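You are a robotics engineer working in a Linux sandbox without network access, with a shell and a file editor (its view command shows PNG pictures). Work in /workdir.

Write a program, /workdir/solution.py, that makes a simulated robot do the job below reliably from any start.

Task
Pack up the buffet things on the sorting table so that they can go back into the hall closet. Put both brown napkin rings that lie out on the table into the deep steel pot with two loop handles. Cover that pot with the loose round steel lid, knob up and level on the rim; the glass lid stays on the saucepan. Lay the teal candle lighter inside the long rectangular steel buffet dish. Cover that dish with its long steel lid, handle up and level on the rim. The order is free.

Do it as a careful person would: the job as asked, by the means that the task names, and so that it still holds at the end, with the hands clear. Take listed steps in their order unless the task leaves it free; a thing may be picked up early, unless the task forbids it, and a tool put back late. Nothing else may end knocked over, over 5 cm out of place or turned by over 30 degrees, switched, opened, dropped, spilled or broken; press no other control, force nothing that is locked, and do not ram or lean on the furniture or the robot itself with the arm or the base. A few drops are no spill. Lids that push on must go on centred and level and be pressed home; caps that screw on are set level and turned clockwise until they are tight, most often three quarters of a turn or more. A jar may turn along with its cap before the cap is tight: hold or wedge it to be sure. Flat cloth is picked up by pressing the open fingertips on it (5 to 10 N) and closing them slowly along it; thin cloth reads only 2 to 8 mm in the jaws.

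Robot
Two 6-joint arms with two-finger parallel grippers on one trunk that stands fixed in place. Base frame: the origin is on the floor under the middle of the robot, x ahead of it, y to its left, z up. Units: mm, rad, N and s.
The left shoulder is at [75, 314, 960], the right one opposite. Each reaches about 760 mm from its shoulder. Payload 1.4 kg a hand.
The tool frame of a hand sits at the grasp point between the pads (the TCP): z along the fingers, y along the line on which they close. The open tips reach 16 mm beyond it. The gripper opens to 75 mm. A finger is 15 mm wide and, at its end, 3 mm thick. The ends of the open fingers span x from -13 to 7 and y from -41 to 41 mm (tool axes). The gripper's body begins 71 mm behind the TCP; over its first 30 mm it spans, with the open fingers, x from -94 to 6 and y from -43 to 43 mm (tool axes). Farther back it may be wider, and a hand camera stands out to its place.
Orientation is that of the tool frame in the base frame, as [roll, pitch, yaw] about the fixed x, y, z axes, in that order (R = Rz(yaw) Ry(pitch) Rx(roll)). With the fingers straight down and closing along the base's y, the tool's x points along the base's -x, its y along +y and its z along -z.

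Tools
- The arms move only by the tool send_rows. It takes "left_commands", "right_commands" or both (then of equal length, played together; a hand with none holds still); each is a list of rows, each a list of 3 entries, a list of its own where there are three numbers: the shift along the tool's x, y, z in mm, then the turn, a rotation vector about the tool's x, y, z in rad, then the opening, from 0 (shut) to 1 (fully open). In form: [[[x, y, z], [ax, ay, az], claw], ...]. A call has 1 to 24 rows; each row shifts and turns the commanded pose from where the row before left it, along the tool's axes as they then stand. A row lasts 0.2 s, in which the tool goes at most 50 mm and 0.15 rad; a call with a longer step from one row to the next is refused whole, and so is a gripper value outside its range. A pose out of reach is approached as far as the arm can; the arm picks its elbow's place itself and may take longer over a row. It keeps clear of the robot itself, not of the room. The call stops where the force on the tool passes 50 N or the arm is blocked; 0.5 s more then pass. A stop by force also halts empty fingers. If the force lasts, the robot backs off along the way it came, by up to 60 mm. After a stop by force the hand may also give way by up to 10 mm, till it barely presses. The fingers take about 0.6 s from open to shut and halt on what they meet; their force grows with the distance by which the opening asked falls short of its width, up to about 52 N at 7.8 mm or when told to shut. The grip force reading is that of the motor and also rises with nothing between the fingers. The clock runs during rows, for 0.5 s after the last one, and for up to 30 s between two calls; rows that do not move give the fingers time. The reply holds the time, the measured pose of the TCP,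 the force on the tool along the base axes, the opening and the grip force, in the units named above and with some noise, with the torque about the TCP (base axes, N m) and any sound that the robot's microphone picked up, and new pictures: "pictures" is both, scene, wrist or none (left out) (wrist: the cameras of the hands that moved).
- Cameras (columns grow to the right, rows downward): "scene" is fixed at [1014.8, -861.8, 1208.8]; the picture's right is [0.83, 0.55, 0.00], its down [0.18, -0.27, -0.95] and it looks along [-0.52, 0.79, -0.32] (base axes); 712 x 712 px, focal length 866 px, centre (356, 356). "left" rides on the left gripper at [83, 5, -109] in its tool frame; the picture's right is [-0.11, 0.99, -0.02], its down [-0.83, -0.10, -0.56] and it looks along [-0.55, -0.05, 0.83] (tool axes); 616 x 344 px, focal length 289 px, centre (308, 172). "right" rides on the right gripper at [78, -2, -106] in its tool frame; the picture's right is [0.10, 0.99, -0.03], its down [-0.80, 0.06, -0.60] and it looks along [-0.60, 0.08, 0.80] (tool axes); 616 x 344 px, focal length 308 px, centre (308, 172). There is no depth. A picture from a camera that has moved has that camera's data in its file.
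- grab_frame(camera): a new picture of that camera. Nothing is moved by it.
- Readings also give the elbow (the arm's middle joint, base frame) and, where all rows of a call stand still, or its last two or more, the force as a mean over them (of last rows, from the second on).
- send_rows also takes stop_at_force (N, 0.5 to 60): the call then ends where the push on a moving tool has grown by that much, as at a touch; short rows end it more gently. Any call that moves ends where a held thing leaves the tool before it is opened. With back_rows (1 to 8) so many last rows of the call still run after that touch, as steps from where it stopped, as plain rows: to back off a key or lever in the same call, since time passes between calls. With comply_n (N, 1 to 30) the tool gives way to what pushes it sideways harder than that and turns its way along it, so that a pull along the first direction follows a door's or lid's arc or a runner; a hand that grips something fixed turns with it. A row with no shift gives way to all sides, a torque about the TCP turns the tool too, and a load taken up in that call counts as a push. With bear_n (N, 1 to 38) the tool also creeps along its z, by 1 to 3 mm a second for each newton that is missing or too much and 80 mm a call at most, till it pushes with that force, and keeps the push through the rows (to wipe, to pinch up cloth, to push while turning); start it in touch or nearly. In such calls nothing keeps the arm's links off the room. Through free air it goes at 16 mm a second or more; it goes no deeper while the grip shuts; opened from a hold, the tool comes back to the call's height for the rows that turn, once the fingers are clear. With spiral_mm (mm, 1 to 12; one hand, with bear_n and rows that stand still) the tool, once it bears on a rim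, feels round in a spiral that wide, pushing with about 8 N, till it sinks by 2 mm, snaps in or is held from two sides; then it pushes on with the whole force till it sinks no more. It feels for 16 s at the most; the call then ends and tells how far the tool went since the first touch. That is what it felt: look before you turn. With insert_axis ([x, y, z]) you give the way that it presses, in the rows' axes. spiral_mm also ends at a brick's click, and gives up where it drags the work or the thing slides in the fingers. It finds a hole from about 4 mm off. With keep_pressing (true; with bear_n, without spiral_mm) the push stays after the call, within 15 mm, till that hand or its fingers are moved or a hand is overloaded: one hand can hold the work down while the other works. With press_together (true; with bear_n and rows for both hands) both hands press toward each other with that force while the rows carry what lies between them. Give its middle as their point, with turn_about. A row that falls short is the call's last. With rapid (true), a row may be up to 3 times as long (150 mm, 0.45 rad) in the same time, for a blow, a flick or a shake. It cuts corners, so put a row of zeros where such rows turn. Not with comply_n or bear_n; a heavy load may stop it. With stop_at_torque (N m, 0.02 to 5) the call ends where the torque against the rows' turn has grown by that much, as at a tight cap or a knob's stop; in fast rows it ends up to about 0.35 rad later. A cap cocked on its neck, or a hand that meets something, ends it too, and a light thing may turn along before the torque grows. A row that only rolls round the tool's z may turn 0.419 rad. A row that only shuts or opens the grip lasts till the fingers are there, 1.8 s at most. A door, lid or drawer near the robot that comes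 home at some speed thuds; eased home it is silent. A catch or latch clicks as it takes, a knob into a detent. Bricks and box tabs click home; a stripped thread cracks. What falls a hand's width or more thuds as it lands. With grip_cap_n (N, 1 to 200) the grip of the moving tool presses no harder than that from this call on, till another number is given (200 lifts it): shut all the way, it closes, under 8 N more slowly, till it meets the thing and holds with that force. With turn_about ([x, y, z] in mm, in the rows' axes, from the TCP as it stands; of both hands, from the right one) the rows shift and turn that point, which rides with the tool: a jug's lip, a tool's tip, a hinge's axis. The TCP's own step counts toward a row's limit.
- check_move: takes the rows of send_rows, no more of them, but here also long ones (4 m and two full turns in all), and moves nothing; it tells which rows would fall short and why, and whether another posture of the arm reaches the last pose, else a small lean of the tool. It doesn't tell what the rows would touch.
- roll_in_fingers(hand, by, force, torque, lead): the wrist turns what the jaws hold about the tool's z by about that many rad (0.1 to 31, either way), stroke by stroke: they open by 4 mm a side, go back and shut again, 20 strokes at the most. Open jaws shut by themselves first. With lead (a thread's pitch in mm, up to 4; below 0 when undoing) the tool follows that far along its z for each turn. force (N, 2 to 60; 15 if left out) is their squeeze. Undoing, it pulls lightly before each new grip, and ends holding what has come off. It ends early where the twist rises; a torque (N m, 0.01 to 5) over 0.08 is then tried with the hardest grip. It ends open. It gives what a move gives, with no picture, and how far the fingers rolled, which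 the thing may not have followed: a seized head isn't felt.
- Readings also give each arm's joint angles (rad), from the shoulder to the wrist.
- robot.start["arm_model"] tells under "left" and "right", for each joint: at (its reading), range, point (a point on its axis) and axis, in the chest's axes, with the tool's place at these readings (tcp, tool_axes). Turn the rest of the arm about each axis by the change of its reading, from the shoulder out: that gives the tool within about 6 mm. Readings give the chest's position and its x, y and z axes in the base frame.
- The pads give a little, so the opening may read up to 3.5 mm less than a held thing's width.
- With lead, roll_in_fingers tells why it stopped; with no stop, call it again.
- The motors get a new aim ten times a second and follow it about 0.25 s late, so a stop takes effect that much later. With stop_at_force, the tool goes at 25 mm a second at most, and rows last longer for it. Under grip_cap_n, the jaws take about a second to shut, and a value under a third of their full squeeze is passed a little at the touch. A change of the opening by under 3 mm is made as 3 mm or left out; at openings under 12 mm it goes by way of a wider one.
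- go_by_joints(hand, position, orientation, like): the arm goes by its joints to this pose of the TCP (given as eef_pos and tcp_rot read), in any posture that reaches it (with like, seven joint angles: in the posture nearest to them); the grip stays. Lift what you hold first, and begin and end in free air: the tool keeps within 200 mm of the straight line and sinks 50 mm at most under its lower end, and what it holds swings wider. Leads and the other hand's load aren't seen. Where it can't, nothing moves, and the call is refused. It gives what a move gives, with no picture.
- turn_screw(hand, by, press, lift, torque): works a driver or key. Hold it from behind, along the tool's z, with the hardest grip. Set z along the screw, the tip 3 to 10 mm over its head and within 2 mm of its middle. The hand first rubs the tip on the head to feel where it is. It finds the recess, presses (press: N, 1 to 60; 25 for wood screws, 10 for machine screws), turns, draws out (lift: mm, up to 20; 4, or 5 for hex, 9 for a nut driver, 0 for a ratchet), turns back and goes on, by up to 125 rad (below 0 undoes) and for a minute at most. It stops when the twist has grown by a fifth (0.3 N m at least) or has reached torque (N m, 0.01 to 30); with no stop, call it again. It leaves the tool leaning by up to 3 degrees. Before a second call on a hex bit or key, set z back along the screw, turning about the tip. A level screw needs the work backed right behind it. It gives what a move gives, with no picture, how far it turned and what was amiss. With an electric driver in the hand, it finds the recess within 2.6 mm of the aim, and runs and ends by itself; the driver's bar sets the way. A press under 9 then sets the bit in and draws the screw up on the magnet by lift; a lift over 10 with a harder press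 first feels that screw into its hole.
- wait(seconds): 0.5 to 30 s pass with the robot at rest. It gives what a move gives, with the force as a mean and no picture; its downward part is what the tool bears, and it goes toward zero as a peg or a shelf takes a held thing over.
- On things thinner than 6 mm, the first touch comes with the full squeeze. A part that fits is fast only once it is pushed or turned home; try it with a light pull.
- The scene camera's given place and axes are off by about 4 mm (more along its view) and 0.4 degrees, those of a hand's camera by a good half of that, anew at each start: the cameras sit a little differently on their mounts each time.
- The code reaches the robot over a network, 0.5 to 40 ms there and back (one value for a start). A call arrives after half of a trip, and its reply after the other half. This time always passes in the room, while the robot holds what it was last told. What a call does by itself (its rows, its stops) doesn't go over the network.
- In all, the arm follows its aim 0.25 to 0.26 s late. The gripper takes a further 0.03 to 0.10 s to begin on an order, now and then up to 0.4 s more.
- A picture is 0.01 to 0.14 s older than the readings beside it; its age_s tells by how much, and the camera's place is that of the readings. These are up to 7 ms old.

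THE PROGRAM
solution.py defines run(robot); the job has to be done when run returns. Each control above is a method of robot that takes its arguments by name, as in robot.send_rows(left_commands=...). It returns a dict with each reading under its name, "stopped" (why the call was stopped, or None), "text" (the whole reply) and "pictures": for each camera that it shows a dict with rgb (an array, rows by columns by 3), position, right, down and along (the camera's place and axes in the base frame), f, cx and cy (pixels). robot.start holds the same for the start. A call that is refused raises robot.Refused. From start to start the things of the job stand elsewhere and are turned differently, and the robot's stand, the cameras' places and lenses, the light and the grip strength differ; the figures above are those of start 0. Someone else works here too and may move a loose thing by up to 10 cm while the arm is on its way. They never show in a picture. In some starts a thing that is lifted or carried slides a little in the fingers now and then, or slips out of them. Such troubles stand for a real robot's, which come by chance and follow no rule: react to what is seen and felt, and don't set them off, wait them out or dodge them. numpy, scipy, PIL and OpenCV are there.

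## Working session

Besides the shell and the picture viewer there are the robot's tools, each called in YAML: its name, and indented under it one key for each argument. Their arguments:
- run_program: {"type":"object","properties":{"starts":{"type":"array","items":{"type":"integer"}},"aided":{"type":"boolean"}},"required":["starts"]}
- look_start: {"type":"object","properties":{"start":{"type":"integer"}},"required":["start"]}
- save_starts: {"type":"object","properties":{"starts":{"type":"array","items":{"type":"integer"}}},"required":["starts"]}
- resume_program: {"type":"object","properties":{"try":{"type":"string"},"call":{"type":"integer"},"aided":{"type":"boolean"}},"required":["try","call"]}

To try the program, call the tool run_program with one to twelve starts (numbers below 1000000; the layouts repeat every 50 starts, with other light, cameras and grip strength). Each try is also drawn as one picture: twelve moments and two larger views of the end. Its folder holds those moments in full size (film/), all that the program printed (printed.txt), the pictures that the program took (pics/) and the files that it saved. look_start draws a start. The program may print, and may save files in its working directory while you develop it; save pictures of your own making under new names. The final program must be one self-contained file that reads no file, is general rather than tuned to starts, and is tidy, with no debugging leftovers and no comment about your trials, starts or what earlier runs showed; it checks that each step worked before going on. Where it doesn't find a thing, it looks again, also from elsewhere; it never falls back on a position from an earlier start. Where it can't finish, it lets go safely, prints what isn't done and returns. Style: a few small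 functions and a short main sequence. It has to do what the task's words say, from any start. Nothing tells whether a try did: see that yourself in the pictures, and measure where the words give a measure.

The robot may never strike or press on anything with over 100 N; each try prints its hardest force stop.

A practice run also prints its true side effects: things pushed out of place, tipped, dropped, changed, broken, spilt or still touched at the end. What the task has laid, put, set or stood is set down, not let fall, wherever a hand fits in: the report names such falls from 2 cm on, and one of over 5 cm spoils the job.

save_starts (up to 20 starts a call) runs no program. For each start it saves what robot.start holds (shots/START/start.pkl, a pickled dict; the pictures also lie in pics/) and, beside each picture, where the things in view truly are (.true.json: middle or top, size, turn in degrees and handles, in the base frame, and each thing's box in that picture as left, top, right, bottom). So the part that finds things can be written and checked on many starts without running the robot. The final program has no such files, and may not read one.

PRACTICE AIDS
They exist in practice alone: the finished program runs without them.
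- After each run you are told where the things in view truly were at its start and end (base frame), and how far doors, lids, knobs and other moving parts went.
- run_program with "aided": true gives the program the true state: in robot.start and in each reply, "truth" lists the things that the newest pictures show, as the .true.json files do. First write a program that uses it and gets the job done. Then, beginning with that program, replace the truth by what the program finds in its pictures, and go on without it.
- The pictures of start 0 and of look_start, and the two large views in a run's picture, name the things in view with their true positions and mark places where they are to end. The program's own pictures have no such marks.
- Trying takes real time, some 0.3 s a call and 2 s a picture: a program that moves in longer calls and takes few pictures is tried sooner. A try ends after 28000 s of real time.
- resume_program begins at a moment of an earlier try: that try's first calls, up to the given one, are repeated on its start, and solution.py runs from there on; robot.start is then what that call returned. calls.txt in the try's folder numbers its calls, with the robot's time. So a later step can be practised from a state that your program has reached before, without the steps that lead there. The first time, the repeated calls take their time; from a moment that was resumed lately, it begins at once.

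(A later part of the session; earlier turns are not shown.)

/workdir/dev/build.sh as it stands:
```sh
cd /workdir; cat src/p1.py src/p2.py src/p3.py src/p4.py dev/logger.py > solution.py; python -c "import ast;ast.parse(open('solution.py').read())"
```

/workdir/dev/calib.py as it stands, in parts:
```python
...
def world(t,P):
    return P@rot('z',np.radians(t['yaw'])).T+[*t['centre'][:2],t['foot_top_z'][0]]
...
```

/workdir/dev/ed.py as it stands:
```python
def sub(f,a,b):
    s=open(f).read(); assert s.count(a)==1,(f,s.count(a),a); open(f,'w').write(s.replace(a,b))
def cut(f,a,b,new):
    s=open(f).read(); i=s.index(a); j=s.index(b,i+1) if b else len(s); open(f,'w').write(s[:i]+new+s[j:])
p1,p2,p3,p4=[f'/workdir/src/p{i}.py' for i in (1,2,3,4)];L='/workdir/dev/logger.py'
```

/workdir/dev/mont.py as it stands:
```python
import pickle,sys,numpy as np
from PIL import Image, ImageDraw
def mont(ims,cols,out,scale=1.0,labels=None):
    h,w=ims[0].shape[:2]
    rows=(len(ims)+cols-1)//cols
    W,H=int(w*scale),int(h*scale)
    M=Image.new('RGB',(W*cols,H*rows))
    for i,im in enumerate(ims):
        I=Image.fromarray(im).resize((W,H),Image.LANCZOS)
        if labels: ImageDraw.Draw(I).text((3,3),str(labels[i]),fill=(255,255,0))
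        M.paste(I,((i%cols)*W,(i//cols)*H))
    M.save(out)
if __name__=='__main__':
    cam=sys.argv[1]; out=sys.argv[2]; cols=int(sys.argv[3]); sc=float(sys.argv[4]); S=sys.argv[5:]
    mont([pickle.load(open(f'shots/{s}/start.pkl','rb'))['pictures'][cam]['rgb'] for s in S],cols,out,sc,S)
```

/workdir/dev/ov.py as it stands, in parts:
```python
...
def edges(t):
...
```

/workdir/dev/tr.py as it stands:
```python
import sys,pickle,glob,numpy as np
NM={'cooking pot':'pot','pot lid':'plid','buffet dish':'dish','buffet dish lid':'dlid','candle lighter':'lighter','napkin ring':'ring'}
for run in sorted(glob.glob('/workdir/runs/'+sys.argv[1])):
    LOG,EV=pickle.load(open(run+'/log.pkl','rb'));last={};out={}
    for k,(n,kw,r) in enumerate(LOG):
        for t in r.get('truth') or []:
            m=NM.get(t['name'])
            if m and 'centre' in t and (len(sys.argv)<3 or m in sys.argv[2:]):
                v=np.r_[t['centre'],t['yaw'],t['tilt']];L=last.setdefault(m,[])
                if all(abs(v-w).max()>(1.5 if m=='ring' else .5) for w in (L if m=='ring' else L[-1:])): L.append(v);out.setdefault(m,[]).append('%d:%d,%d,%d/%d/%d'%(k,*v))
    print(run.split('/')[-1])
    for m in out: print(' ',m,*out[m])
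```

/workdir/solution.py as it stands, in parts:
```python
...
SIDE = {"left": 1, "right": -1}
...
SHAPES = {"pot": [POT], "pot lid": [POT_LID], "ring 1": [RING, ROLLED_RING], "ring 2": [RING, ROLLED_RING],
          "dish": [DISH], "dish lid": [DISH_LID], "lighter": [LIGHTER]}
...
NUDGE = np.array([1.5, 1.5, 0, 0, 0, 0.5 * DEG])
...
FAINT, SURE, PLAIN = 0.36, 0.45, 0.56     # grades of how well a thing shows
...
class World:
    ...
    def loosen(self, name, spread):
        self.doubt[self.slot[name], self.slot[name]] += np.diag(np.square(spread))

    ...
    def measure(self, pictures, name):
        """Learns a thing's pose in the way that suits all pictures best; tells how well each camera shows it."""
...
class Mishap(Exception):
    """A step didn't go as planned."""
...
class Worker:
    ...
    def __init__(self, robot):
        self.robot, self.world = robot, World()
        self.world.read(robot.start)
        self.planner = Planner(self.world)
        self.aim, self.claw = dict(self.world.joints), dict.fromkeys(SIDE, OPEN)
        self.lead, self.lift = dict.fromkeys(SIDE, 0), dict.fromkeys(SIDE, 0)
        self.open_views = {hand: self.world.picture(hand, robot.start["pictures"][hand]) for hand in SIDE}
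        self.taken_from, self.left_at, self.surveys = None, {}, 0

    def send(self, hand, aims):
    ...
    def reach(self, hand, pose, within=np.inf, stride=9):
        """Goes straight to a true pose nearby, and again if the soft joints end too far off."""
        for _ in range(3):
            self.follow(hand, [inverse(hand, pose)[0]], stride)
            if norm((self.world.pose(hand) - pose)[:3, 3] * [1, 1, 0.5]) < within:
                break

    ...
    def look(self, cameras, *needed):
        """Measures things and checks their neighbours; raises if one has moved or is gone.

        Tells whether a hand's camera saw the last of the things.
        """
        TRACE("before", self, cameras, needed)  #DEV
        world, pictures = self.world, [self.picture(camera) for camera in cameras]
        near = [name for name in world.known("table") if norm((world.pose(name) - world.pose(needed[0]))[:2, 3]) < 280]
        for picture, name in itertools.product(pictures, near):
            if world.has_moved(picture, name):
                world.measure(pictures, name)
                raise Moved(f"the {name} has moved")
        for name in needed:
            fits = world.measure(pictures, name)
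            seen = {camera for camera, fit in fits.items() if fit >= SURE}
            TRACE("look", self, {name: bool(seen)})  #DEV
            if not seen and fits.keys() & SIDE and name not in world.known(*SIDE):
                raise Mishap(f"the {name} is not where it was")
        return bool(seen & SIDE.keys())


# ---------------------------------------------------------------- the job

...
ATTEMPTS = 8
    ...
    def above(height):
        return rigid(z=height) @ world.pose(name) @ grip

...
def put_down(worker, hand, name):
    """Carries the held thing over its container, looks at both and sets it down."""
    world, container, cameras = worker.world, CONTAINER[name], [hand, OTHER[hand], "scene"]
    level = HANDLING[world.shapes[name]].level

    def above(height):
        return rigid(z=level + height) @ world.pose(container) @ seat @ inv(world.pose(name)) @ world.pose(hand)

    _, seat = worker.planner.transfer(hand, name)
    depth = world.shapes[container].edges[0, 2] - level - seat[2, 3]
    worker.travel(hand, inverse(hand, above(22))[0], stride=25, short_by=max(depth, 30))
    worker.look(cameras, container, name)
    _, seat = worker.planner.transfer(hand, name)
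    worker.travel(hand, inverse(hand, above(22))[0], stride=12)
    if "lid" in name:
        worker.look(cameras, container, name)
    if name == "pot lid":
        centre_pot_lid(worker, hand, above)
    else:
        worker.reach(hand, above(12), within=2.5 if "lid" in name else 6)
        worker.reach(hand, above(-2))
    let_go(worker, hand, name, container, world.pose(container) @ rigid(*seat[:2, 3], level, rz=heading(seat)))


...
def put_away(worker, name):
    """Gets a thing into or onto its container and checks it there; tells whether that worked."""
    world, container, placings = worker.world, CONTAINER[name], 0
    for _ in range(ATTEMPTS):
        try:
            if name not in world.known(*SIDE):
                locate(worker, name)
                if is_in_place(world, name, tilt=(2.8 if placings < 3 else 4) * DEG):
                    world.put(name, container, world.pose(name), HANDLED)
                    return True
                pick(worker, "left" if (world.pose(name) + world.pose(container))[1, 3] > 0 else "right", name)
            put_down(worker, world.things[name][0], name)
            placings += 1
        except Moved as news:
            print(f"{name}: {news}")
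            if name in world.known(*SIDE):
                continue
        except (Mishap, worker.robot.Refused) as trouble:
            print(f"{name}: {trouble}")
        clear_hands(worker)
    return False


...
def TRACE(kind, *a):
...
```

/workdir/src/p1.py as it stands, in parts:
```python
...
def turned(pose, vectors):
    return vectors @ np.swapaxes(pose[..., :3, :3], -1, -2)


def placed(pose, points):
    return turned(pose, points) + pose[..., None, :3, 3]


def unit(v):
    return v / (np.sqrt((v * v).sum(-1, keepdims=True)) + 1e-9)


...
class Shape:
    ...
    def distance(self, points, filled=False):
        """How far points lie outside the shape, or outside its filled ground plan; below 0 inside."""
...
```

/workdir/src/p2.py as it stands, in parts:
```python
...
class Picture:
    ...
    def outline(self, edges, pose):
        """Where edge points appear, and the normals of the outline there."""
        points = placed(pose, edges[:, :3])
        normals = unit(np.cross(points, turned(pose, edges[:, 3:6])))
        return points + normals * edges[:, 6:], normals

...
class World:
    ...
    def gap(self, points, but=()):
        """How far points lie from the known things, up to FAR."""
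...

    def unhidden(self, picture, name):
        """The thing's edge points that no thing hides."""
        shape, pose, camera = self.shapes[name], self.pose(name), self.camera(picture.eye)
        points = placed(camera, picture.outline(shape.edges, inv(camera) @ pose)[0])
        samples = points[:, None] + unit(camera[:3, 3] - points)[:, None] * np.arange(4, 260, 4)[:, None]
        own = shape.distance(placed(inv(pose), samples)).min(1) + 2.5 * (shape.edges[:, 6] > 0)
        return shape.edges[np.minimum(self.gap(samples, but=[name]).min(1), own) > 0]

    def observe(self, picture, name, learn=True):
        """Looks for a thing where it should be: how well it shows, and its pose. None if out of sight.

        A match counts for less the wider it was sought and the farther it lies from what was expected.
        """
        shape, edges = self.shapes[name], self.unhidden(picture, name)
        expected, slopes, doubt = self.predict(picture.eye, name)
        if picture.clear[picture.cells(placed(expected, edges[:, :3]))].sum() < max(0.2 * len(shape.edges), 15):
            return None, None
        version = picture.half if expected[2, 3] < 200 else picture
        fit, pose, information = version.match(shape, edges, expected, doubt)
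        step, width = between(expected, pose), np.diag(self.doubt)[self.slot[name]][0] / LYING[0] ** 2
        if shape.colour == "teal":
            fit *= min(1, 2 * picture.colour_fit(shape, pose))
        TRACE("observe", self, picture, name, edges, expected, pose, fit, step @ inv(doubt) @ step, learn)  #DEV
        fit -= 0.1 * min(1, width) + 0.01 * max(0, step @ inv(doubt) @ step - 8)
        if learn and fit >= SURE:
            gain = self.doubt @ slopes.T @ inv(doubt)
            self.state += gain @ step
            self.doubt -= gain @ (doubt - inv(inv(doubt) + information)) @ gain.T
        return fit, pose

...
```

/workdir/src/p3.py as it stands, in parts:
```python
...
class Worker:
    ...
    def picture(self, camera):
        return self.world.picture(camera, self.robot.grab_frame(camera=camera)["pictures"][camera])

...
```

```bash
cd /workdir && cat > /tmp/e4.py <<'E'
import sys; sys.path.insert(0,'/workdir/dev')
from ed import *
cut(p3,'''        for name in needed:
            fits = world.measure''',None,'''        for name in needed:
            carrier = world.things[name][0]
            if carrier in SHAPES:
                world.measure(pictures, carrier)
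            fits = world.measure(pictures, name)
            TRACE("look", self, {name: max(fits.values(), default=0) >= SURE})  #DEV
            if carrier not in SIDE and fits.keys() & SIDE and max(fits.values()) < self.least_fit:
                raise Mishap(f"the {name} is not where it was")
        return any(fits.get(hand, 0) >= SURE for hand in SIDE)
''')
sub(p3,'''        self.taken_from, self.left_at, self.surveys = None, {}, 0
''','''        self.taken_from, self.left_at = None, {}
        self.surveys, self.least_fit = 0, FAINT
''')
sub(p4,'''    for _ in range(ATTEMPTS):
        try:''','''    for attempt in range(ATTEMPTS):
        worker.least_fit = FAINT - 0.03 * attempt
        try:''')
sub(p4,'''        worker.reach(hand, above(-2))
''','''        worker.reach(hand, above(-2))
    world.loosen(container, 1.5 * NUDGE)
''')
E
python /tmp/e4.py && sh dev/build.sh && python -m pyflakes solution.py 2>/dev/null | head; rm -rf src_v3; cp -r src src_v3
```

```text
(no output)
```

run_program:
  starts: [57,66,50,51,67,69]
  aided: true

```text
start 57: the program ran to its end; ended at 600 s after 359 calls; force stops 0; side effects: none; picture: runs/011_start57/film.png
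truly, at the start (base frame, mm): napkin ring middle [439.0, 209.0, 810.0], turned -26.0 degrees; napkin ring middle [497.0, 280.0, 810.0], turned -31.0 degrees; pot lid middle [553.0, 478.0, 822.0], turned -147.0 degrees; cooking pot middle [531.0, 96.0, 857.0], turned 1.0 degrees; candle lighter middle [483.0, -236.0, 806.0], turned 2.0 degrees; buffet dish lid middle [513.0, -389.0, 834.0], turned 15.0 degrees; buffet dish middle [539.0, -105.0, 828.0], turned 0.0 degrees; lighter trigger middle [446.0, -245.0, 805.0], slid to -0.0 (shut 0.0, open 8.0); box of gauze pads middle [557.0, -578.0, 848.0], turned -61.0 degrees; battery middle [717.0, 273.0, 807.0], turned -90.0 degrees; battery middle [717.0, 246.0, 807.0], turned -90.0 degrees; small tray middle [717.0, 231.0, 802.0], turned -90.0 degrees; battery middle [717.0, 219.0, 807.0], turned -90.0 degrees; battery middle [717.0, 191.0, 807.0], turned -90.0 degrees; battery tester middle [702.0, 90.0, 840.0], turned -91.0 degrees; battery tester button middle [699.0, 58.0, 891.0], slid to -0.0 (shut 0.0, open 8.0)
truly, at the end (base frame, mm): pot lid middle [533.0, 98.0, 944.0], turned 149.0 degrees; cooking pot middle [534.0, 98.0, 857.0], turned 1.0 degrees; buffet dish lid middle [541.0, -102.0, 899.0], turned -1.0 degrees; buffet dish middle [540.0, -102.0, 828.0], turned -1.0 degrees; box of gauze pads middle [557.0, -578.0, 848.0], turned -61.0 degrees
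truly, parts that move: lighter trigger slides from 0 (shut) to 8 (open) mm: -0 at the start, -0 to -0 on the way, -0 at the end; battery tester button slides from 0 (shut) to 8 (open) mm: -0 at the start, -0 to -0 on the way, -0 at the end; flashlight switch slides from 0 (shut) to 12 (open) mm: 0 at the start, 0 to 0 on the way, 0 at the end; meter pointer turns from 0 (shut) to 70 (open) degrees: 0 at the start, 0 to 0 on the way, 0 at the end; lighter safety catch slides from 0 (shut) to 8 (open) mm: 0 at the start, 0 to 0 on the way, 0 at the end; kitchen scale tare button slides from 0 (shut) to 2 (open) mm: -0 at the start, -0 to -0 on the way, -0 at the end; hundred watt bulb carton lid turns from 0 (shut) to 160 (open) degrees: 0.8 at the start, 0.8 to 0.8 on the way, 0.8 at the end
[151] lighter: the lighter is not where it was
[173] lighter: the lighter is not where it was
[195] lighter: the lighter is not where it was
[218] lighter: the lighter is not where it was
[359] All packed.
[359] cpu 123 mem 477

start 66: the program ran to its end; ended at 439 s after 261 calls; force stops 0; side effects: none; picture: runs/011_start66/film.png
truly, at the start (base frame, mm): napkin ring middle [428.0, 218.0, 818.0], turned -105.0 degrees; napkin ring middle [538.0, 250.0, 818.0], turned 79.0 degrees; pot lid middle [486.0, 413.0, 831.0], turned -80.0 degrees; cooking pot middle [484.0, 96.0, 866.0], turned -19.0 degrees; candle lighter middle [464.0, -247.0, 815.0], turned -170.0 degrees; buffet dish top [508.0, -106.0, 808.0], turned -4.0 degrees; buffet dish lid middle [460.0, -399.0, 844.0], turned 8.0 degrees; buffet dish middle [508.0, -106.0, 838.0], turned -4.0 degrees; lighter safety catch middle [499.0, -254.0, 828.0], slid to 0.0 (shut 0.0, open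 8.0); lighter trigger middle [499.0, -233.0, 815.0], slid to -0.0 (shut 0.0, open 8.0); battery middle [637.0, 155.0, 816.0], turned -142.0 degrees; battery middle [659.0, 173.0, 816.0], turned -142.0 degrees; small tray middle [670.0, 181.0, 811.0], turned -142.0 degrees; body lotion pump bottle middle [448.0, -601.0, 894.0], turned 40.0 degrees; battery middle [682.0, 190.0, 816.0], turned -142.0 degrees; battery middle [704.0, 208.0, 816.0], turned -142.0 degrees
truly, at the end (base frame, mm): pot lid middle [484.0, 96.0, 953.0], turned 176.0 degrees; cooking pot middle [484.0, 96.0, 866.0], turned -19.0 degrees; buffet dish lid middle [508.0, -106.0, 909.0], turned -4.0 degrees; buffet dish middle [508.0, -106.0, 838.0], turned -4.0 degrees; body lotion pump bottle pump middle [441.0, -607.0, 1004.0], slid to -0.0 (shut 0.0, open 13.0); body lotion pump bottle middle [448.0, -601.0, 894.0], turned 40.0 degrees
truly, parts that move: lighter safety catch slides from 0 (shut) to 8 (open) mm: 0 at the start, 0 to 0 on the way, 0 at the end; lighter trigger slides from 0 (shut) to 8 (open) mm: -0 at the start, -0 to -0 on the way, -0 at the end; body lotion pump bottle pump slides from 0 (shut) to 13 (open) mm: -0 at the start, -0 to -0 on the way, -0 at the end; battery tester button slides from 0 (shut) to 8 (open) mm: -0 at the start, -0 to -0 on the way, -0 at the end; meter pointer turns from 0 (shut) to 70 (open) degrees: 0 at the start, 0 to 0 on the way, 0 at the end; flashlight switch slides from 0 (shut) to 12 (open) mm: 0 at the start, 0 to 0 on the way, 0 at the end
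[261] All packed.
[261] cpu 90 mem 460

start 50: the program ran to its end; ended at 539 s after 309 calls; force stops 0; side effects: none; picture: runs/011_start50/film.png
truly, at the start (base frame, mm): napkin ring middle [576.0, 296.0, 810.0], turned 83.0 degrees; napkin ring middle [659.0, 303.0, 810.0], turned 1.0 degrees; pot lid middle [552.0, 515.0, 823.0], turned 128.0 degrees; cooking pot middle [555.0, 147.0, 858.0], turned 6.0 degrees; candle lighter middle [600.0, -219.0, 807.0], turned -172.0 degrees; buffet dish top [604.0, -58.0, 800.0], turned 4.0 degrees; buffet dish lid middle [596.0, -387.0, 835.0], turned -166.0 degrees; buffet dish middle [604.0, -58.0, 829.0], turned 4.0 degrees; lighter safety catch middle [635.0, -228.0, 819.0], slid to 0.0 (shut 0.0, open 8.0); lighter trigger middle [636.0, -206.0, 806.0], slid to -0.0 (shut 0.0, open 8.0); medicine bottle middle [645.0, -566.0, 865.0], turned -89.0 degrees; lid middle [645.0, -566.0, 926.0], turned -89.0 degrees; sticky label middle [608.0, -682.0, 800.0], turned -86.0 degrees
truly, at the end (base frame, mm): pot lid middle [555.0, 146.0, 945.0], turned 43.0 degrees; cooking pot middle [555.0, 147.0, 858.0], turned 6.0 degrees; buffet dish lid middle [603.0, -59.0, 900.0], turned -176.0 degrees; buffet dish middle [604.0, -58.0, 829.0], turned 4.0 degrees
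truly, parts that move: lighter safety catch slides from 0 (shut) to 8 (open) mm: 0 at the start, 0 to 0 on the way, 0 at the end; lighter trigger slides from 0 (shut) to 8 (open) mm: -0 at the start, -0 to -0 on the way, -0 at the end; battery tester button slides from 0 (shut) to 8 (open) mm: -0 at the start, -0 to -0 on the way, -0 at the end; flashlight switch slides from 0 (shut) to 12 (open) mm: 0 at the start, 0 to 0 on the way, 0 at the end; twenty-five watt bulb carton lid turns from 0 (shut) to 160 (open) degrees: 0.8 at the start, 0.8 to 0.8 on the way, 0.8 at the end
[188] dish lid: the dish lid is not between the fingers
[249] pot lid: the pot lid has moved
[309] All packed.
[309] cpu 115 mem 464

start 51: the program ran to its end; ended at 480 s after 284 calls; force stops 0; side effects: none; picture: runs/011_start51/film.png
truly, at the start (base frame, mm): napkin ring middle [510.0, 285.0, 804.0], turned -88.0 degrees; napkin ring middle [637.0, 329.0, 804.0], turned -174.0 degrees; pot lid middle [489.0, 442.0, 816.0], turned 54.0 degrees; cooking pot middle [509.0, 116.0, 851.0], turned -163.0 degrees; candle lighter middle [580.0, -213.0, 800.0], turned -1.0 degrees; buffet dish top [545.0, -64.0, 794.0], turned 2.0 degrees; buffet dish lid middle [508.0, -456.0, 829.0], turned -77.0 degrees; buffet dish middle [545.0, -64.0, 823.0], turned 2.0 degrees; lighter trigger middle [543.0, -221.0, 800.0], slid to -0.0 (shut 0.0, open 8.0); lid middle [707.0, -462.0, 920.0], turned 93.0 degrees; medicine bottle middle [707.0, -462.0, 858.0], turned 93.0 degrees; box of gauze pads middle [764.0, -343.0, 843.0], turned -27.0 degrees; sticky label middle [525.0, -687.0, 793.0], turned -88.0 degrees; forty-five watt bulb middle [808.0, -128.0, 816.0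], turned 171.0 degrees
truly, at the end (base frame, mm): pot lid middle [511.0, 117.0, 938.0], turned 45.0 degrees; cooking pot middle [511.0, 117.0, 851.0], turned -164.0 degrees; buffet dish lid middle [545.0, -63.0, 894.0], turned 2.0 degrees; buffet dish middle [545.0, -64.0, 823.0], turned 2.0 degrees
truly, parts that move: lighter trigger slides from 0 (shut) to 8 (open) mm: -0 at the start, -0 to -0 on the way, -0 at the end; battery tester button slides from 0 (shut) to 8 (open) mm: -0 at the start, -0 to -0 on the way, -0 at the end; lighter safety catch slides from 0 (shut) to 8 (open) mm: 0 at the start, 0 to 0 on the way, 0 at the end; kitchen scale tare button slides from 0 (shut) to 2 (open) mm: -0 at the start, -0 to -0 on the way, -0 at the end; spray bottle trigger turns from 0 (shut) to 20 (open) degrees: -0 at the start, -0 to -0 on the way, -0 at the end; flashlight switch slides from 0 (shut) to 12 (open) mm: 0 at the start, 0 to 0 on the way, 0 at the end; meter pointer turns from 0 (shut) to 70 (open) degrees: 0 at the start, 0 to 0 on the way, 0 at the end
[99] ring 2: the ring 2 has moved
[284] All packed.
[284] cpu 91 mem 475

start 67: the program ran to its end; ended at 497 s after 295 calls; force stops 0; side effects: none; picture: runs/011_start67/film.png
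truly, at the start (base frame, mm): napkin ring middle [490.0, 271.0, 820.0], turned 79.0 degrees; napkin ring middle [602.0, 309.0, 820.0], turned 56.0 degrees; pot lid middle [542.0, 487.0, 831.0], turned -50.0 degrees; cooking pot middle [599.0, 124.0, 866.0], turned -15.0 degrees; candle lighter middle [562.0, -238.0, 815.0], turned -7.0 degrees; buffet dish lid middle [579.0, -400.0, 843.0], turned 12.0 degrees; buffet dish middle [582.0, -72.0, 837.0], turned -1.0 degrees; lighter trigger middle [525.0, -241.0, 814.0], slid to -0.0 (shut 0.0, open 8.0); medicine bottle middle [571.0, -582.0, 873.0], turned 14.0 degrees; lid middle [571.0, -582.0, 934.0], turned 14.0 degrees; battery middle [726.0, 220.0, 816.0], turned -111.0 degrees; battery middle [736.0, 246.0, 816.0], turned -111.0 degrees; small tray middle [741.0, 257.0, 811.0], turned -111.0 degrees; battery middle [747.0, 272.0, 816.0], turned -111.0 degrees; battery middle [757.0, 297.0, 816.0], turned -111.0 degrees; forty-five watt bulb middle [834.0, -172.0, 831.0], turned 163.0 degrees
truly, at the end (base frame, mm): pot lid middle [600.0, 124.0, 953.0], turned -150.0 degrees; cooking pot middle [599.0, 124.0, 866.0], turned -15.0 degrees; buffet dish lid middle [582.0, -74.0, 908.0], turned -1.0 degrees; buffet dish middle [582.0, -72.0, 837.0], turned -1.0 degrees; lid middle [571.0, -582.0, 934.0], turned 14.0 degrees
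truly, parts that move: lighter trigger slides from 0 (shut) to 8 (open) mm: -0 at the start, -0 to -0 on the way, -0 at the end; battery tester button slides from 0 (shut) to 8 (open) mm: -0 at the start, -0 to -0 on the way, -0 at the end; lighter safety catch slides from 0 (shut) to 8 (open) mm: 0 at the start, 0 to 0 on the way, 0 at the end; flashlight switch slides from 0 (shut) to 12 (open) mm: 0 at the start, 0 to 0 on the way, 0 at the end; kitchen scale tare button slides from 0 (shut) to 2 (open) mm: -0 at the start, -0 to -0 on the way, -0 at the end; twenty-five watt bulb carton lid turns from 0 (shut) to 160 (open) degrees: 0.8 at the start, 0.8 to 0.8 on the way, 0.8 at the end
[236] pot lid: the pot lid is not between the fingers
[295] All packed.
[295] cpu 105 mem 452

start 69: the program ran to its end; ended at 474 s after 280 calls; force stops 0; side effects: none; picture: runs/011_start69/film.png
truly, at the start (base frame, mm): napkin ring middle [506.0, 248.0, 812.0], turned -107.0 degrees; napkin ring middle [668.0, 260.0, 812.0], turned -3.0 degrees; pot lid middle [543.0, 443.0, 825.0], turned -48.0 degrees; cooking pot middle [592.0, 133.0, 860.0], turned -4.0 degrees; candle lighter middle [615.0, -200.0, 809.0], turned 7.0 degrees; buffet dish lid middle [646.0, -347.0, 837.0], turned 8.0 degrees; buffet dish middle [596.0, -59.0, 832.0], turned 0.0 degrees; lighter trigger middle [579.0, -212.0, 809.0], slid to -0.0 (shut 0.0, open 8.0); medicine bottle middle [643.0, -562.0, 867.0], turned -40.0 degrees; battery middle [752.0, 306.0, 810.0], turned -89.0 degrees; battery middle [752.0, 335.0, 810.0], turned -89.0 degrees; lid middle [643.0, -562.0, 929.0], turned -40.0 degrees; battery middle [753.0, 277.0, 810.0], turned -89.0 degrees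; small tray middle [753.0, 290.0, 806.0], turned -89.0 degrees; battery middle [754.0, 248.0, 810.0], turned -89.0 degrees; battery tester button middle [779.0, 87.0, 894.0], slid to -0.0 (shut 0.0, open 8.0)
truly, at the end (base frame, mm): pot lid middle [592.0, 132.0, 947.0], turned -73.0 degrees; cooking pot middle [592.0, 133.0, 860.0], turned -4.0 degrees; buffet dish lid middle [596.0, -58.0, 902.0], turned 0.0 degrees; buffet dish middle [596.0, -59.0, 832.0], turned 0.0 degrees
truly, parts that move: lighter trigger slides from 0 (shut) to 8 (open) mm: -0 at the start, -0 to -0 on the way, -0 at the end; battery tester button slides from 0 (shut) to 8 (open) mm: -0 at the start, -0 to -0 on the way, -0 at the end; lighter safety catch slides from 0 (shut) to 8 (open) mm: 0 at the start, 0 to 0 on the way, 0 at the end; flashlight switch slides from 0 (shut) to 12 (open) mm: 0 at the start, 0 to 0 on the way, 0 at the end; meter pointer turns from 0 (shut) to 70 (open) degrees: 0 at the start, 0 to 0 on the way, 0 at the end; kitchen scale tare button slides from 0 (shut) to 2 (open) mm: -0 at the start, -0 to -0 on the way, -0 at the end
[55] ring 1: the ring 1 has moved
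[280] All packed.
[280] cpu 92 mem 462
```

```bash
cd /workdir && grep "measure lighter\|transfer lighter" runs/011_start57/trace.txt | cut -c1-120 | head -12; python dev/tr.py '011_*' ring lighter dish | cut -c1-520; python dev/tr.py '011_start50' dlid | cut -c1-600;  python dev/tr.py '011_start67' plid | cut -c1-600; python dev/v.py 011_start57 142 146 150 168 172 239
```

```text
[40 82s]    measure lighter {'right': 0.81} [0.8] [0.5]
[139 255s]    measure lighter {'right': 0.9} [0.89] [0.2]
[139 255s] transfer lighter 18.7
[144 263s]    measure lighter {'right': 0.87, 'left': 0.74} [1.59] [0.8, 1.2]
[147 268s]    measure lighter {'right': 0.58} [0.56, 0.57, 0.51, 0.5] [5.8]
[151 272s]    measure lighter {'right': 0.25} [0.44, 0.44, 0.39, 0.39] [1.0]
[161 289s]    measure lighter {'right': 0.88} [0.87] [2.0]
[161 289s] transfer lighter 16.1
[166 296s]    measure lighter {'right': 0.64, 'left': 0.76} [1.38] [1.4, 0.1]
[169 302s]    measure lighter {'right': 0.57} [0.56, 0.56, 0.53, 0.53] [2.6]
[173 306s]    measure lighter {'right': 0.2} [0.44, 0.44, 0.39, 0.39] [1.0]
[183 323s]    measure lighter {'right': 0.83} [0.82] [1.0]
011_start50
  ring 0:576,296,810/83/180 0:659,303,810/1/0 62:582,300,810/78/179 63:580,300,845/78/180 67:561,141,941/69/157 71:567,144,893/100/174 72:547,112,849/129/167 73:549,107,845/129/166 74:548,108,825/129/166 76:549,105,814/129/180 104:660,307,811/0/2 105:656,307,838/0/2 109:575,192,960/-30/11 113:557,167,851/-40/21 114:555,170,831/-40/21 115:558,169,823/-40/21 116:559,169,825/-40/21 117:558,172,814/-33/0
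  lighter 0:600,-219,807/-172/0 145:600,-218,807/-172/0 146:598,-219,836/-172/1 150:592,-85,907/-177/2 154:592,-58,841/-176/3 155:588,-60,817/-175/4 156:592,-57,815/-175/3 157:592,-58,816/-175/3 158:592,-58,811/-175/0
  dish 0:604,-58,829/4/0
011_start51
  ring 0:510,285,804/-88/0 0:637,329,804/-174/0 62:639,328,807/-177/7 63:634,328,836/-177/7 67:523,122,949/122/13 71:509,136,915/170/10 72:506,142,873/-141/9 73:486,143,830/-122/11 74:484,144,821/-122/11 75:488,143,811/-122/10 77:489,143,808/-121/0 97:457,302,804/-87/0 122:460,298,804/-94/1 123:459,298,835/-94/1 127:505,129,954/-58/25 131:525,95,844/-38/29 132:525,95,833/-38/29 133:523,95,817/-38/28 135:528,95,808/-31/0
  lighter 0:580,-213,800/-1/0 163:580,-213,800/-2/0 164:579,-213,831/-2/1 168:561,-82,887/1/3 172:557,-71,830/2/2 173:555,-74,809/2/2 174:558,-70,804/2/2 175:559,-70,806/2/2 176:560,-68,804/3/0
  dish 0:545,-64,823/2/0
011_start57
  ring 0:439,209,810/-26/0 0:497,280,810/-31/0 68:442,208,811/-25/2 69:438,209,843/-25/2 73:515,104,955/-109/9 74:529,88,954/-120/13 78:497,104,829/-114/13 79:499,103,823/-113/12 80:501,102,819/-113/11 82:499,101,814/-106/0 112:499,278,813/-27/8 113:498,278,846/-27/8 117:522,67,969/-55/26 121:556,103,847/-49/24 122:555,104,833/-48/24 123:555,104,824/-48/25 125:557,101,814/-55/0
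  lighter 0:483,-236,806/2/0 241:483,-236,806/1/0 242:482,-236,840/1/0 246:546,-123,899/-3/3 250:553,-112,843/-2/8 251:555,-113,836/-3/8 252:555,-111,823/-2/8 253:553,-111,821/-2/8 254:554,-106,810/0/0
  dish 0:539,-105,828/0/0 149:540,-102,828/-1/0
011_start66
  ring 0:428,218,818/-105/0 0:538,250,818/79/0 60:432,219,819/-98/2 61:429,220,847/-98/3 65:460,117,965/-130/22 69:493,95,914/-87/16 70:492,61,853/-60/14 71:494,59,840/-60/14 72:495,58,827/-60/15 74:496,57,822/-57/0 100:539,251,820/80/6 101:539,251,852/80/6 105:487,135,968/0/10 109:483,114,877/31/20 110:480,117,855/31/20 111:482,118,842/31/20 112:482,118,829/31/20 114:484,118,822/26/0
  lighter 0:464,-247,815/-170/0 142:465,-253,815/-167/0 143:463,-253,845/-167/1 147:485,-110,921/-177/10 149:486,-110,921/-177/10 151:496,-116,839/175/3 152:495,-115,829/175/3 153:496,-115,819/175/2 155:496,-114,819/175/0
  dish 0:508,-106,838/-4/0
011_start67
  ring 0:490,271,820/79/0 0:602,309,820/56/0 62:495,272,821/90/5 63:492,272,850/89/6 67:601,153,975/23/29 68:612,134,973/16/31 72:614,157,859/13/24 73:612,157,840/13/24 74:613,157,831/13/23 76:617,155,824/5/0 104:606,303,820/42/1 105:602,303,845/43/2 109:597,129,967/77/18 113:590,103,856/101/23 114:587,105,845/100/23 115:588,105,834/100/23 117:590,95,824/123/0
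  lighter 0:562,-238,815/-7/0 138:588,-283,815/-7/0 145:589,-279,815/-8/1 146:588,-279,840/-8/1 150:592,-96,927/0/9 154:585,-94,838/1/0 155:587,-94,827/1/0 156:585,-94,819/1/0 157:586,-94,820/1/0 158:587,-91,819/2/0
  dish 0:582,-72,837/-1/0
011_start69
  ring 0:506,248,812/-107/0 0:668,260,812/-3/0 53:648,308,812/-2/0 78:650,307,813/-5/1 79:646,307,838/-5/2 83:605,134,957/-25/7 87:562,116,834/-24/29 88:568,115,847/-23/29 89:565,115,827/-23/29 91:562,112,816/-15/0 118:506,248,814/-108/2 119:502,248,844/-108/2 123:549,182,987/155/24 124:586,136,961/128/29 128:610,157,854/119/25 129:606,158,837/119/25 130:607,159,825/119/25 132:610,160,816/122/0
  lighter 0:615,-200,809/7/0 160:611,-200,835/7/1 163:611,-200,836/7/1 164:588,-87,930/3/7 166:588,-87,929/3/7 168:586,-80,832/2/2 169:586,-79,817/3/2 170:589,-78,813/2/2 172:589,-78,813/2/0
  dish 0:596,-59,832/0/0
011_start50
  dlid 0:596,-387,835/-166/0 187:596,-388,835/-166/0 188:595,-390,835/-166/0 212:594,-391,863/-165/2 213:593,-391,863/-165/2 216:578,-77,931/-176/1 220:605,-59,925/-176/1 224:602,-58,907/-176/1 225:604,-59,901/-176/0 226:603,-59,900/-176/0
011_start67
  plid 0:542,487,831/-50/0 231:542,486,831/-50/0 232:541,486,860/-50/1 236:538,485,831/-49/0 261:538,485,863/-49/1 265:561,152,1007/-147/1 266:574,144,993/-147/1 270:601,125,978/-151/1 274:600,123,969/-150/5 275:599,123,957/-150/6 276:600,126,957/-151/6 277:599,124,953/-150/0 278:600,124,953/-150/0
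```

View /workdir/dev/m1.png

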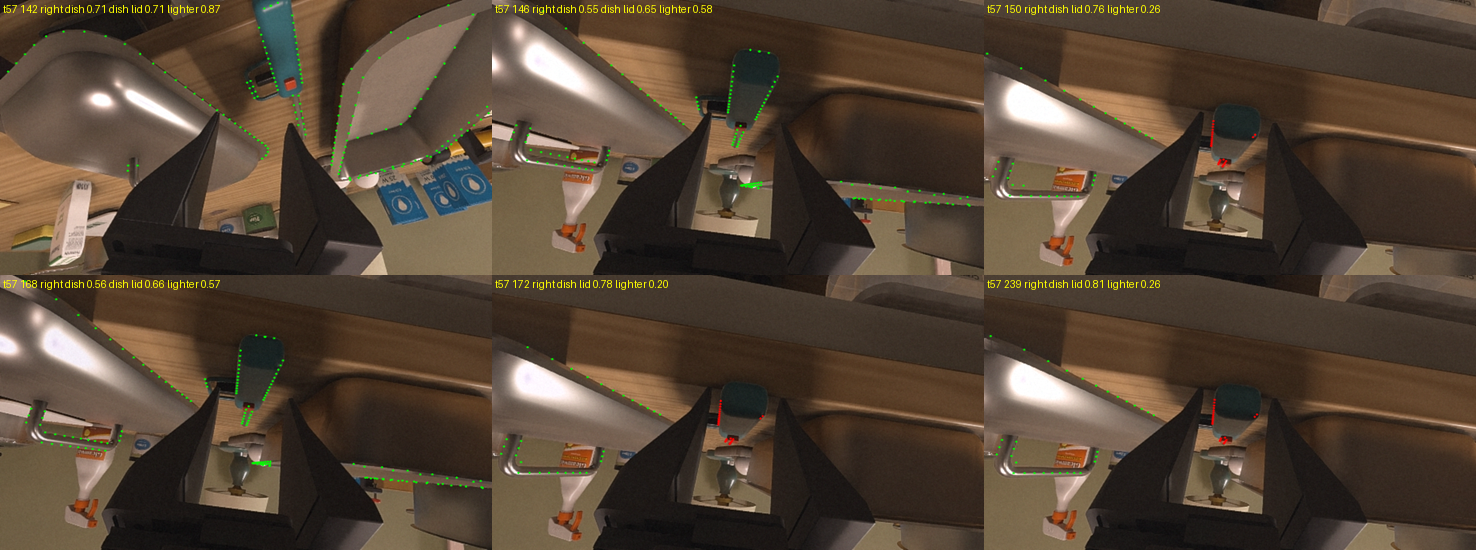

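```bash
cd /workdir && cat > /tmp/e5.py <<'E'
import sys; sys.path.insert(0,'/workdir/dev')
from ed import *
cut(p2,'    def unhidden(','    def observe(','''    def unhidden(self, picture, name):
        """The thing's edge points that no thing hides and that aren't seen end on."""
        shape, pose, camera = self.shapes[name], self.pose(name), self.camera(picture.eye)
        points = placed(camera, picture.outline(shape.edges, inv(camera) @ pose)[0])
        rays = unit(camera[:3, 3] - points)
        samples = points[:, None] + rays[:, None] * np.arange(4, 260, 4)[:, None]
        own = shape.distance(placed(inv(pose), samples)).min(1) + 2.5 * (shape.edges[:, 6] > 0)
        end_on = abs((rays * turned(pose, shape.edges[:, 3:6])).sum(1)) > 0.975
        return shape.edges[(np.minimum(self.gap(samples, but=[name]).min(1), own) > 0) & ~end_on]

''')
E
python /tmp/e5.py && sh dev/build.sh && sed -n '70,78p' runs/009_start61/calls.txt && awk -F'[[ ]' '$2>=71 && $2<=76' runs/009_start61/trace.txt | grep sent | cut -c1-170
```

```text
70 118.6 s grab_frame
71 122.1 s send_rows
72 124.0 s send_rows
73 126.5 s send_rows
74 128.0 s send_rows
75 130.8 s send_rows
76 135.9 s send_rows
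77 136.0 s grab_frame
78 136.5 s grab_frame
[71 122s] sent left [406.7, 162.8, 963.9] lag [ 0. -0.  0.] [0. 0. 0. 0. 0. 0.] F [2.5, -0.2, -0.7] open 0.0 stopped in row 7 (left hand): the held thing left the tool; t
[72 124s] sent left [407.2, 163.3, 998.8] lag [ 0.3 -0.8 -1.7] [-0.1  0.5 -0.3  0.2  0.1  0.1] F [-4.8, 2.8, -2.8] open 0.0 
[73 126s] sent left [300.7, 299.2, 1077.5] lag [-2.   0.1 -0.8] [ 0.3 -0.4  0.5 -0.  -0.5 -0.3] F [1.4, -1.7, 1.4] open 0.0 
[74 128s] sent left [300.0, 299.3, 1077.6] lag [-1.3 -0.  -0.9] [ 0.1 -0.2  0.3  0.  -0.2 -0.1] F [2.7, 0.0, 3.0] open 75.0 
[75 131s] sent right [306.5, -298.7, 1078.4] lag [2.1 1.  0.4] [ 0.1  0.5 -0.5  0.   0.2  0.3] F [-1.4, 1.0, -2.6] open 75.0 
[76 136s] sent left [438.3, 123.7, 1075.0] lag [ 2.9 -3.2  1.4] [-0.4  0.6 -0.7 -0.3  0.6 -0.4] F [-3.0, 3.3, -3.7] open 75.0 
```

resume_program:
  try: "009_start61"
  call: 75
  aided: true

```text
start 61: the program ran to its end; ended at 131 s after 0 calls; force stops 0; side effects: none; picture: runs/012_start61/film.png
truly, at the start (base frame, mm): napkin ring middle [463.0, 180.0, 807.0], turned -77.0 degrees; napkin ring middle [541.0, 290.0, 807.0], turned 170.0 degrees; pot lid middle [531.0, 441.0, 819.0], turned -17.0 degrees; cooking pot middle [529.0, 59.0, 854.0], turned 4.0 degrees; candle lighter middle [560.0, -270.0, 803.0], turned -8.0 degrees; buffet dish lid middle [503.0, -411.0, 831.0], turned -2.0 degrees; buffet dish middle [552.0, -128.0, 825.0], turned -3.0 degrees; lighter trigger middle [523.0, -273.0, 802.0], slid to -0.0 (shut 0.0, open 8.0); lighter safety catch middle [529.0, -252.0, 815.0], slid to 0.0 (shut 0.0, open 8.0); box of gauze pads middle [467.0, -619.0, 845.0], turned -166.0 degrees; battery middle [753.0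, 243.0, 803.0], turned -93.0 degrees; battery middle [752.0, 213.0, 803.0], turned -93.0 degrees; small tray middle [751.0, 196.0, 798.0], turned -93.0 degrees; battery middle [750.0, 183.0, 803.0], turned -93.0 degrees; body lotion pump bottle middle [776.0, -351.0, 881.0], turned 142.0 degrees; battery middle [748.0, 153.0, 803.0], turned -93.0 degrees
truly, at the end (base frame, mm): napkin ring middle [453.0, 174.0, 816.0], turned -47.0 degrees; napkin ring middle [541.0, 290.0, 807.0], turned 170.0 degrees; pot lid middle [531.0, 441.0, 819.0], turned -17.0 degrees; cooking pot middle [529.0, 59.0, 854.0], turned 4.0 degrees; candle lighter middle [560.0, -270.0, 803.0], turned -8.0 degrees; buffet dish top [552.0, -128.0, 796.0], turned -3.0 degrees; buffet dish lid middle [503.0, -411.0, 831.0], turned -2.0 degrees; buffet dish middle [552.0, -128.0, 825.0], turned -3.0 degrees; lighter safety catch middle [529.0, -252.0, 815.0], slid to 0.0 (shut 0.0, open 8.0); lighter trigger middle [523.0, -273.0, 802.0], slid to -0.0 (shut 0.0, open 8.0); box of gauze pads middle [467.0, -619.0, 845.0], turned -166.0 degrees
truly, parts that move: lighter trigger slides from 0 (shut) to 8 (open) mm: -0 at the start, -0 to -0 on the way, -0 at the end; lighter safety catch slides from 0 (shut) to 8 (open) mm: 0 at the start, 0 to 0 on the way, 0 at the end; body lotion pump bottle pump slides from 0 (shut) to 13 (open) mm: -0 at the start, -0 to -0 on the way, -0 at the end; battery tester button slides from 0 (shut) to 8 (open) mm: -0 at the start, -0 to -0 on the way, -0 at the end
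[0] Traceback (most recent call last):
  File "solution.py", line 1210, in run
    try: job(Recorder(robot))
         ~~~^^^^^^^^^^^^^^^^^
  File "solution.py", line 1125, in run
    worker = Worker(robot)
  File "solution.py", line 774, in __init__
    self.open_views = {hand: self.world.picture(hand, robot.start["pictures"][hand]) for hand in SIDE}
                                                      ~~~~~~~~~~~~~~~~~~~~~~~^^^^^^
KeyError: 'left'

[0] cpu 0 mem 84
```

```bash
cd /workdir && python - <<'E'
import sys; sys.path.insert(0,'/workdir/dev')
from ed import *
sub(p3,'self.world.picture(hand, robot.start["pictures"][hand])','self.picture(hand)')
E
sh dev/build.sh
```

```text
(no output)
```

resume_program:
  try: "009_start61"
  call: 75
  aided: true

```text
start 61: the program ran to its end; ended at 682 s after 320 calls; force stops 0; side effects: none; picture: runs/013_start61/film.png
truly, at the start (base frame, mm): napkin ring middle [463.0, 180.0, 807.0], turned -77.0 degrees; napkin ring middle [541.0, 290.0, 807.0], turned 170.0 degrees; pot lid middle [531.0, 441.0, 819.0], turned -17.0 degrees; cooking pot middle [529.0, 59.0, 854.0], turned 4.0 degrees; candle lighter middle [560.0, -270.0, 803.0], turned -8.0 degrees; buffet dish lid middle [503.0, -411.0, 831.0], turned -2.0 degrees; buffet dish middle [552.0, -128.0, 825.0], turned -3.0 degrees; lighter trigger middle [523.0, -273.0, 802.0], slid to -0.0 (shut 0.0, open 8.0); lighter safety catch middle [529.0, -252.0, 815.0], slid to 0.0 (shut 0.0, open 8.0); box of gauze pads middle [467.0, -619.0, 845.0], turned -166.0 degrees; battery middle [753.0, 243.0, 803.0], turned -93.0 degrees; battery middle [752.0, 213.0, 803.0], turned -93.0 degrees; small tray middle [751.0, 196.0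, 798.0], turned -93.0 degrees; battery middle [750.0, 183.0, 803.0], turned -93.0 degrees; body lotion pump bottle middle [776.0, -351.0, 881.0], turned 142.0 degrees; battery middle [748.0, 153.0, 803.0], turned -93.0 degrees
truly, at the end (base frame, mm): pot lid middle [530.0, 59.0, 940.0], turned -64.0 degrees; cooking pot middle [530.0, 59.0, 854.0], turned 4.0 degrees; buffet dish lid middle [550.0, -129.0, 896.0], turned -3.0 degrees; buffet dish middle [552.0, -128.0, 825.0], turned -3.0 degrees; box of gauze pads middle [467.0, -619.0, 845.0], turned -166.0 degrees
truly, parts that move: lighter trigger slides from 0 (shut) to 8 (open) mm: -0 at the start, -0 to -0 on the way, -0 at the end; lighter safety catch slides from 0 (shut) to 8 (open) mm: 0 at the start, 0 to 0 on the way, 0 at the end; battery tester button slides from 0 (shut) to 8 (open) mm: -0 at the start, -0 to -0 on the way, -0 at the end; body lotion pump bottle pump slides from 0 (shut) to 13 (open) mm: -0 at the start, -0 to -0 on the way, -0 at the end; flashlight switch slides from 0 (shut) to 12 (open) mm: 0 at the start, 0 to 0 on the way, 0 at the end; meter pointer turns from 0 (shut) to 70 (open) degrees: 0 at the start, 0 to 0 on the way, 0 at the end; kitchen scale tare button slides from 0 (shut) to 2 (open) mm: -0 at the start, -0 to -0 on the way, -0 at the end
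[2] Looking round: row 3 steps farther than a row can; nothing moved
[40] ring 1: the ring 1 can't be found
[319] All packed.
[319] cpu 112 mem 484
```

```bash
cd /workdir && grep "find\|placed ring\|transfer ring\|measure ring\|LOOK ring" runs/013_start61/trace.txt | cut -c1-130 | head -34; python dev/tr.py '013_*' ring pot | cut -c1-700
```

```text
[3 131s] find pot lid scene 0.76 [534.02 444.86 800.  ] False False
[7 142s] find pot scene 0.57 [528.02  59.58 793.13] False False
[11 149s] find ring 2 scene 0.66 [542.48 289.23 794.54] False False
[15 157s]    measure ring 2 {'left': 0.68, 'scene': 0.65} [1.32] [1.9, 2.2]
[15 157s] LOOK ring 2 True  true-est [ 1.2  3.7 -1.4] yaw -18.6 tilt 0/0.0
[15 157s] find dish scene 0.48 [ 551.01 -128.86  793.88] False False
[31 198s] find lighter right 0.65 [ 491.94 -252.12  791.52] False False
[34 203s] find dish lid right 0.61 [ 496.18 -415.05  791.68] False False
[58 260s] find ring 1 scene 0.48 [452.81 174.72 792.38] False True
[62 267s]    measure ring 1 {'left': 0.51, 'scene': 0.6} [1.1, 1.04, 0.96, 1.05] [0.2, 0.3]
[62 267s] LOOK ring 1 True  true-est [ 0.6 -0.6  9.1] yaw 2.8 tilt 90/0.0
[62 267s] placed ring 1 [  69.3 -119.6   -0.1] tilt 0.0 yaw 127.2
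[62 267s] transfer ring 1 5.7
[67 276s]    measure ring 1 {'right': 0.6, 'scene': 0.62, 'left': 0.59} [1.75, 1.8, 1.76, 1.67, 1.71, 1.73] [0.4, 0.1, 2.0]
[67 276s] LOOK ring 1 True  true-est [ 0.9 -1.2  8. ] yaw 2.5 tilt 90/0.0
[70 280s]    measure ring 1 {'scene': 0.61, 'left': 0.66} [1.23, 1.26, 1.15, 1.16] [0.1, 0.6]
[70 280s] LOOK ring 1 True  true-est [ 0.7 -1.4  7.6] yaw 2.5 tilt 90/0.0
[74 285s]    measure ring 1 {'left': 0.74} [0.73] [0.3]
[74 285s] LOOK ring 1 True  true-est [ 1.  -1.8  7.4] yaw 2.3 tilt 90/0.0
[79 289s]    measure ring 1 {} [-0.01] []
[79 289s] LOOK ring 1 False  true-est [ 2.7 -1.4  6.5] yaw 1.0 tilt 89/0.4
[79 289s] transfer ring 1 4.8
[83 296s]    measure ring 1 {} [-0.01] []
[83 296s] LOOK ring 1 False  true-est [8.1 8.3 3.2] yaw -2.2 tilt 77/16.7
[83 296s] transfer ring 1 5.0
[95 324s]    measure ring 1 {'left': 0.48} [0.47, 0.46, 0.46, 0.44] [1.9]
[95 324s] LOOK ring 1 True  true-est [ 2.3 -0.   7. ] yaw 1.8 tilt 90/0.4
[95 324s] placed ring 1 [28.9 11.2  3.1] tilt 0.4 yaw -178.1
[103 342s]    measure ring 2 {'left': 0.69, 'scene': 0.65} [1.33] [1.9, 0.7]
[103 342s] LOOK ring 2 True  true-est [ 2.9  3.5 -3.5] yaw -18.6 tilt 0/0.0
[103 342s] placed ring 2 [ -24.  -226.3    0.2] tilt 0.0 yaw 5.4
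[103 342s] transfer ring 2 6.7
[108 349s]    measure ring 2 {'left': 0.78, 'right': 0.67, 'scene': 0.66} [2.1] [0.6, 0.4, 0.7]
[108 349s] LOOK ring 2 True  true-est [ 3.5  3.  -3.5] yaw -18.6 tilt 0/0.0
013_start61
  ring 0:453,174,816/-47/90 0:541,290,807/170/0 75:455,175,816/-48/89 76:453,175,846/-48/89 80:521,76,953/17/77 84:500,46,836/1/83 85:503,46,834/0/83 86:503,47,822/0/82 88:501,46,820/7/90 117:538,293,809/-180/3 118:538,293,838/-180/3 122:509,149,964/82/10 123:512,55,968/8/19 127:543,87,840/-3/13 128:539,91,825/-3/13 129:540,89,817/-3/13 131:542,91,811/2/0
  pot 0:529,59,854/4/0 263:530,59,854/4/0 294:529,59,854/4/0 309:530,59,854/4/0
```

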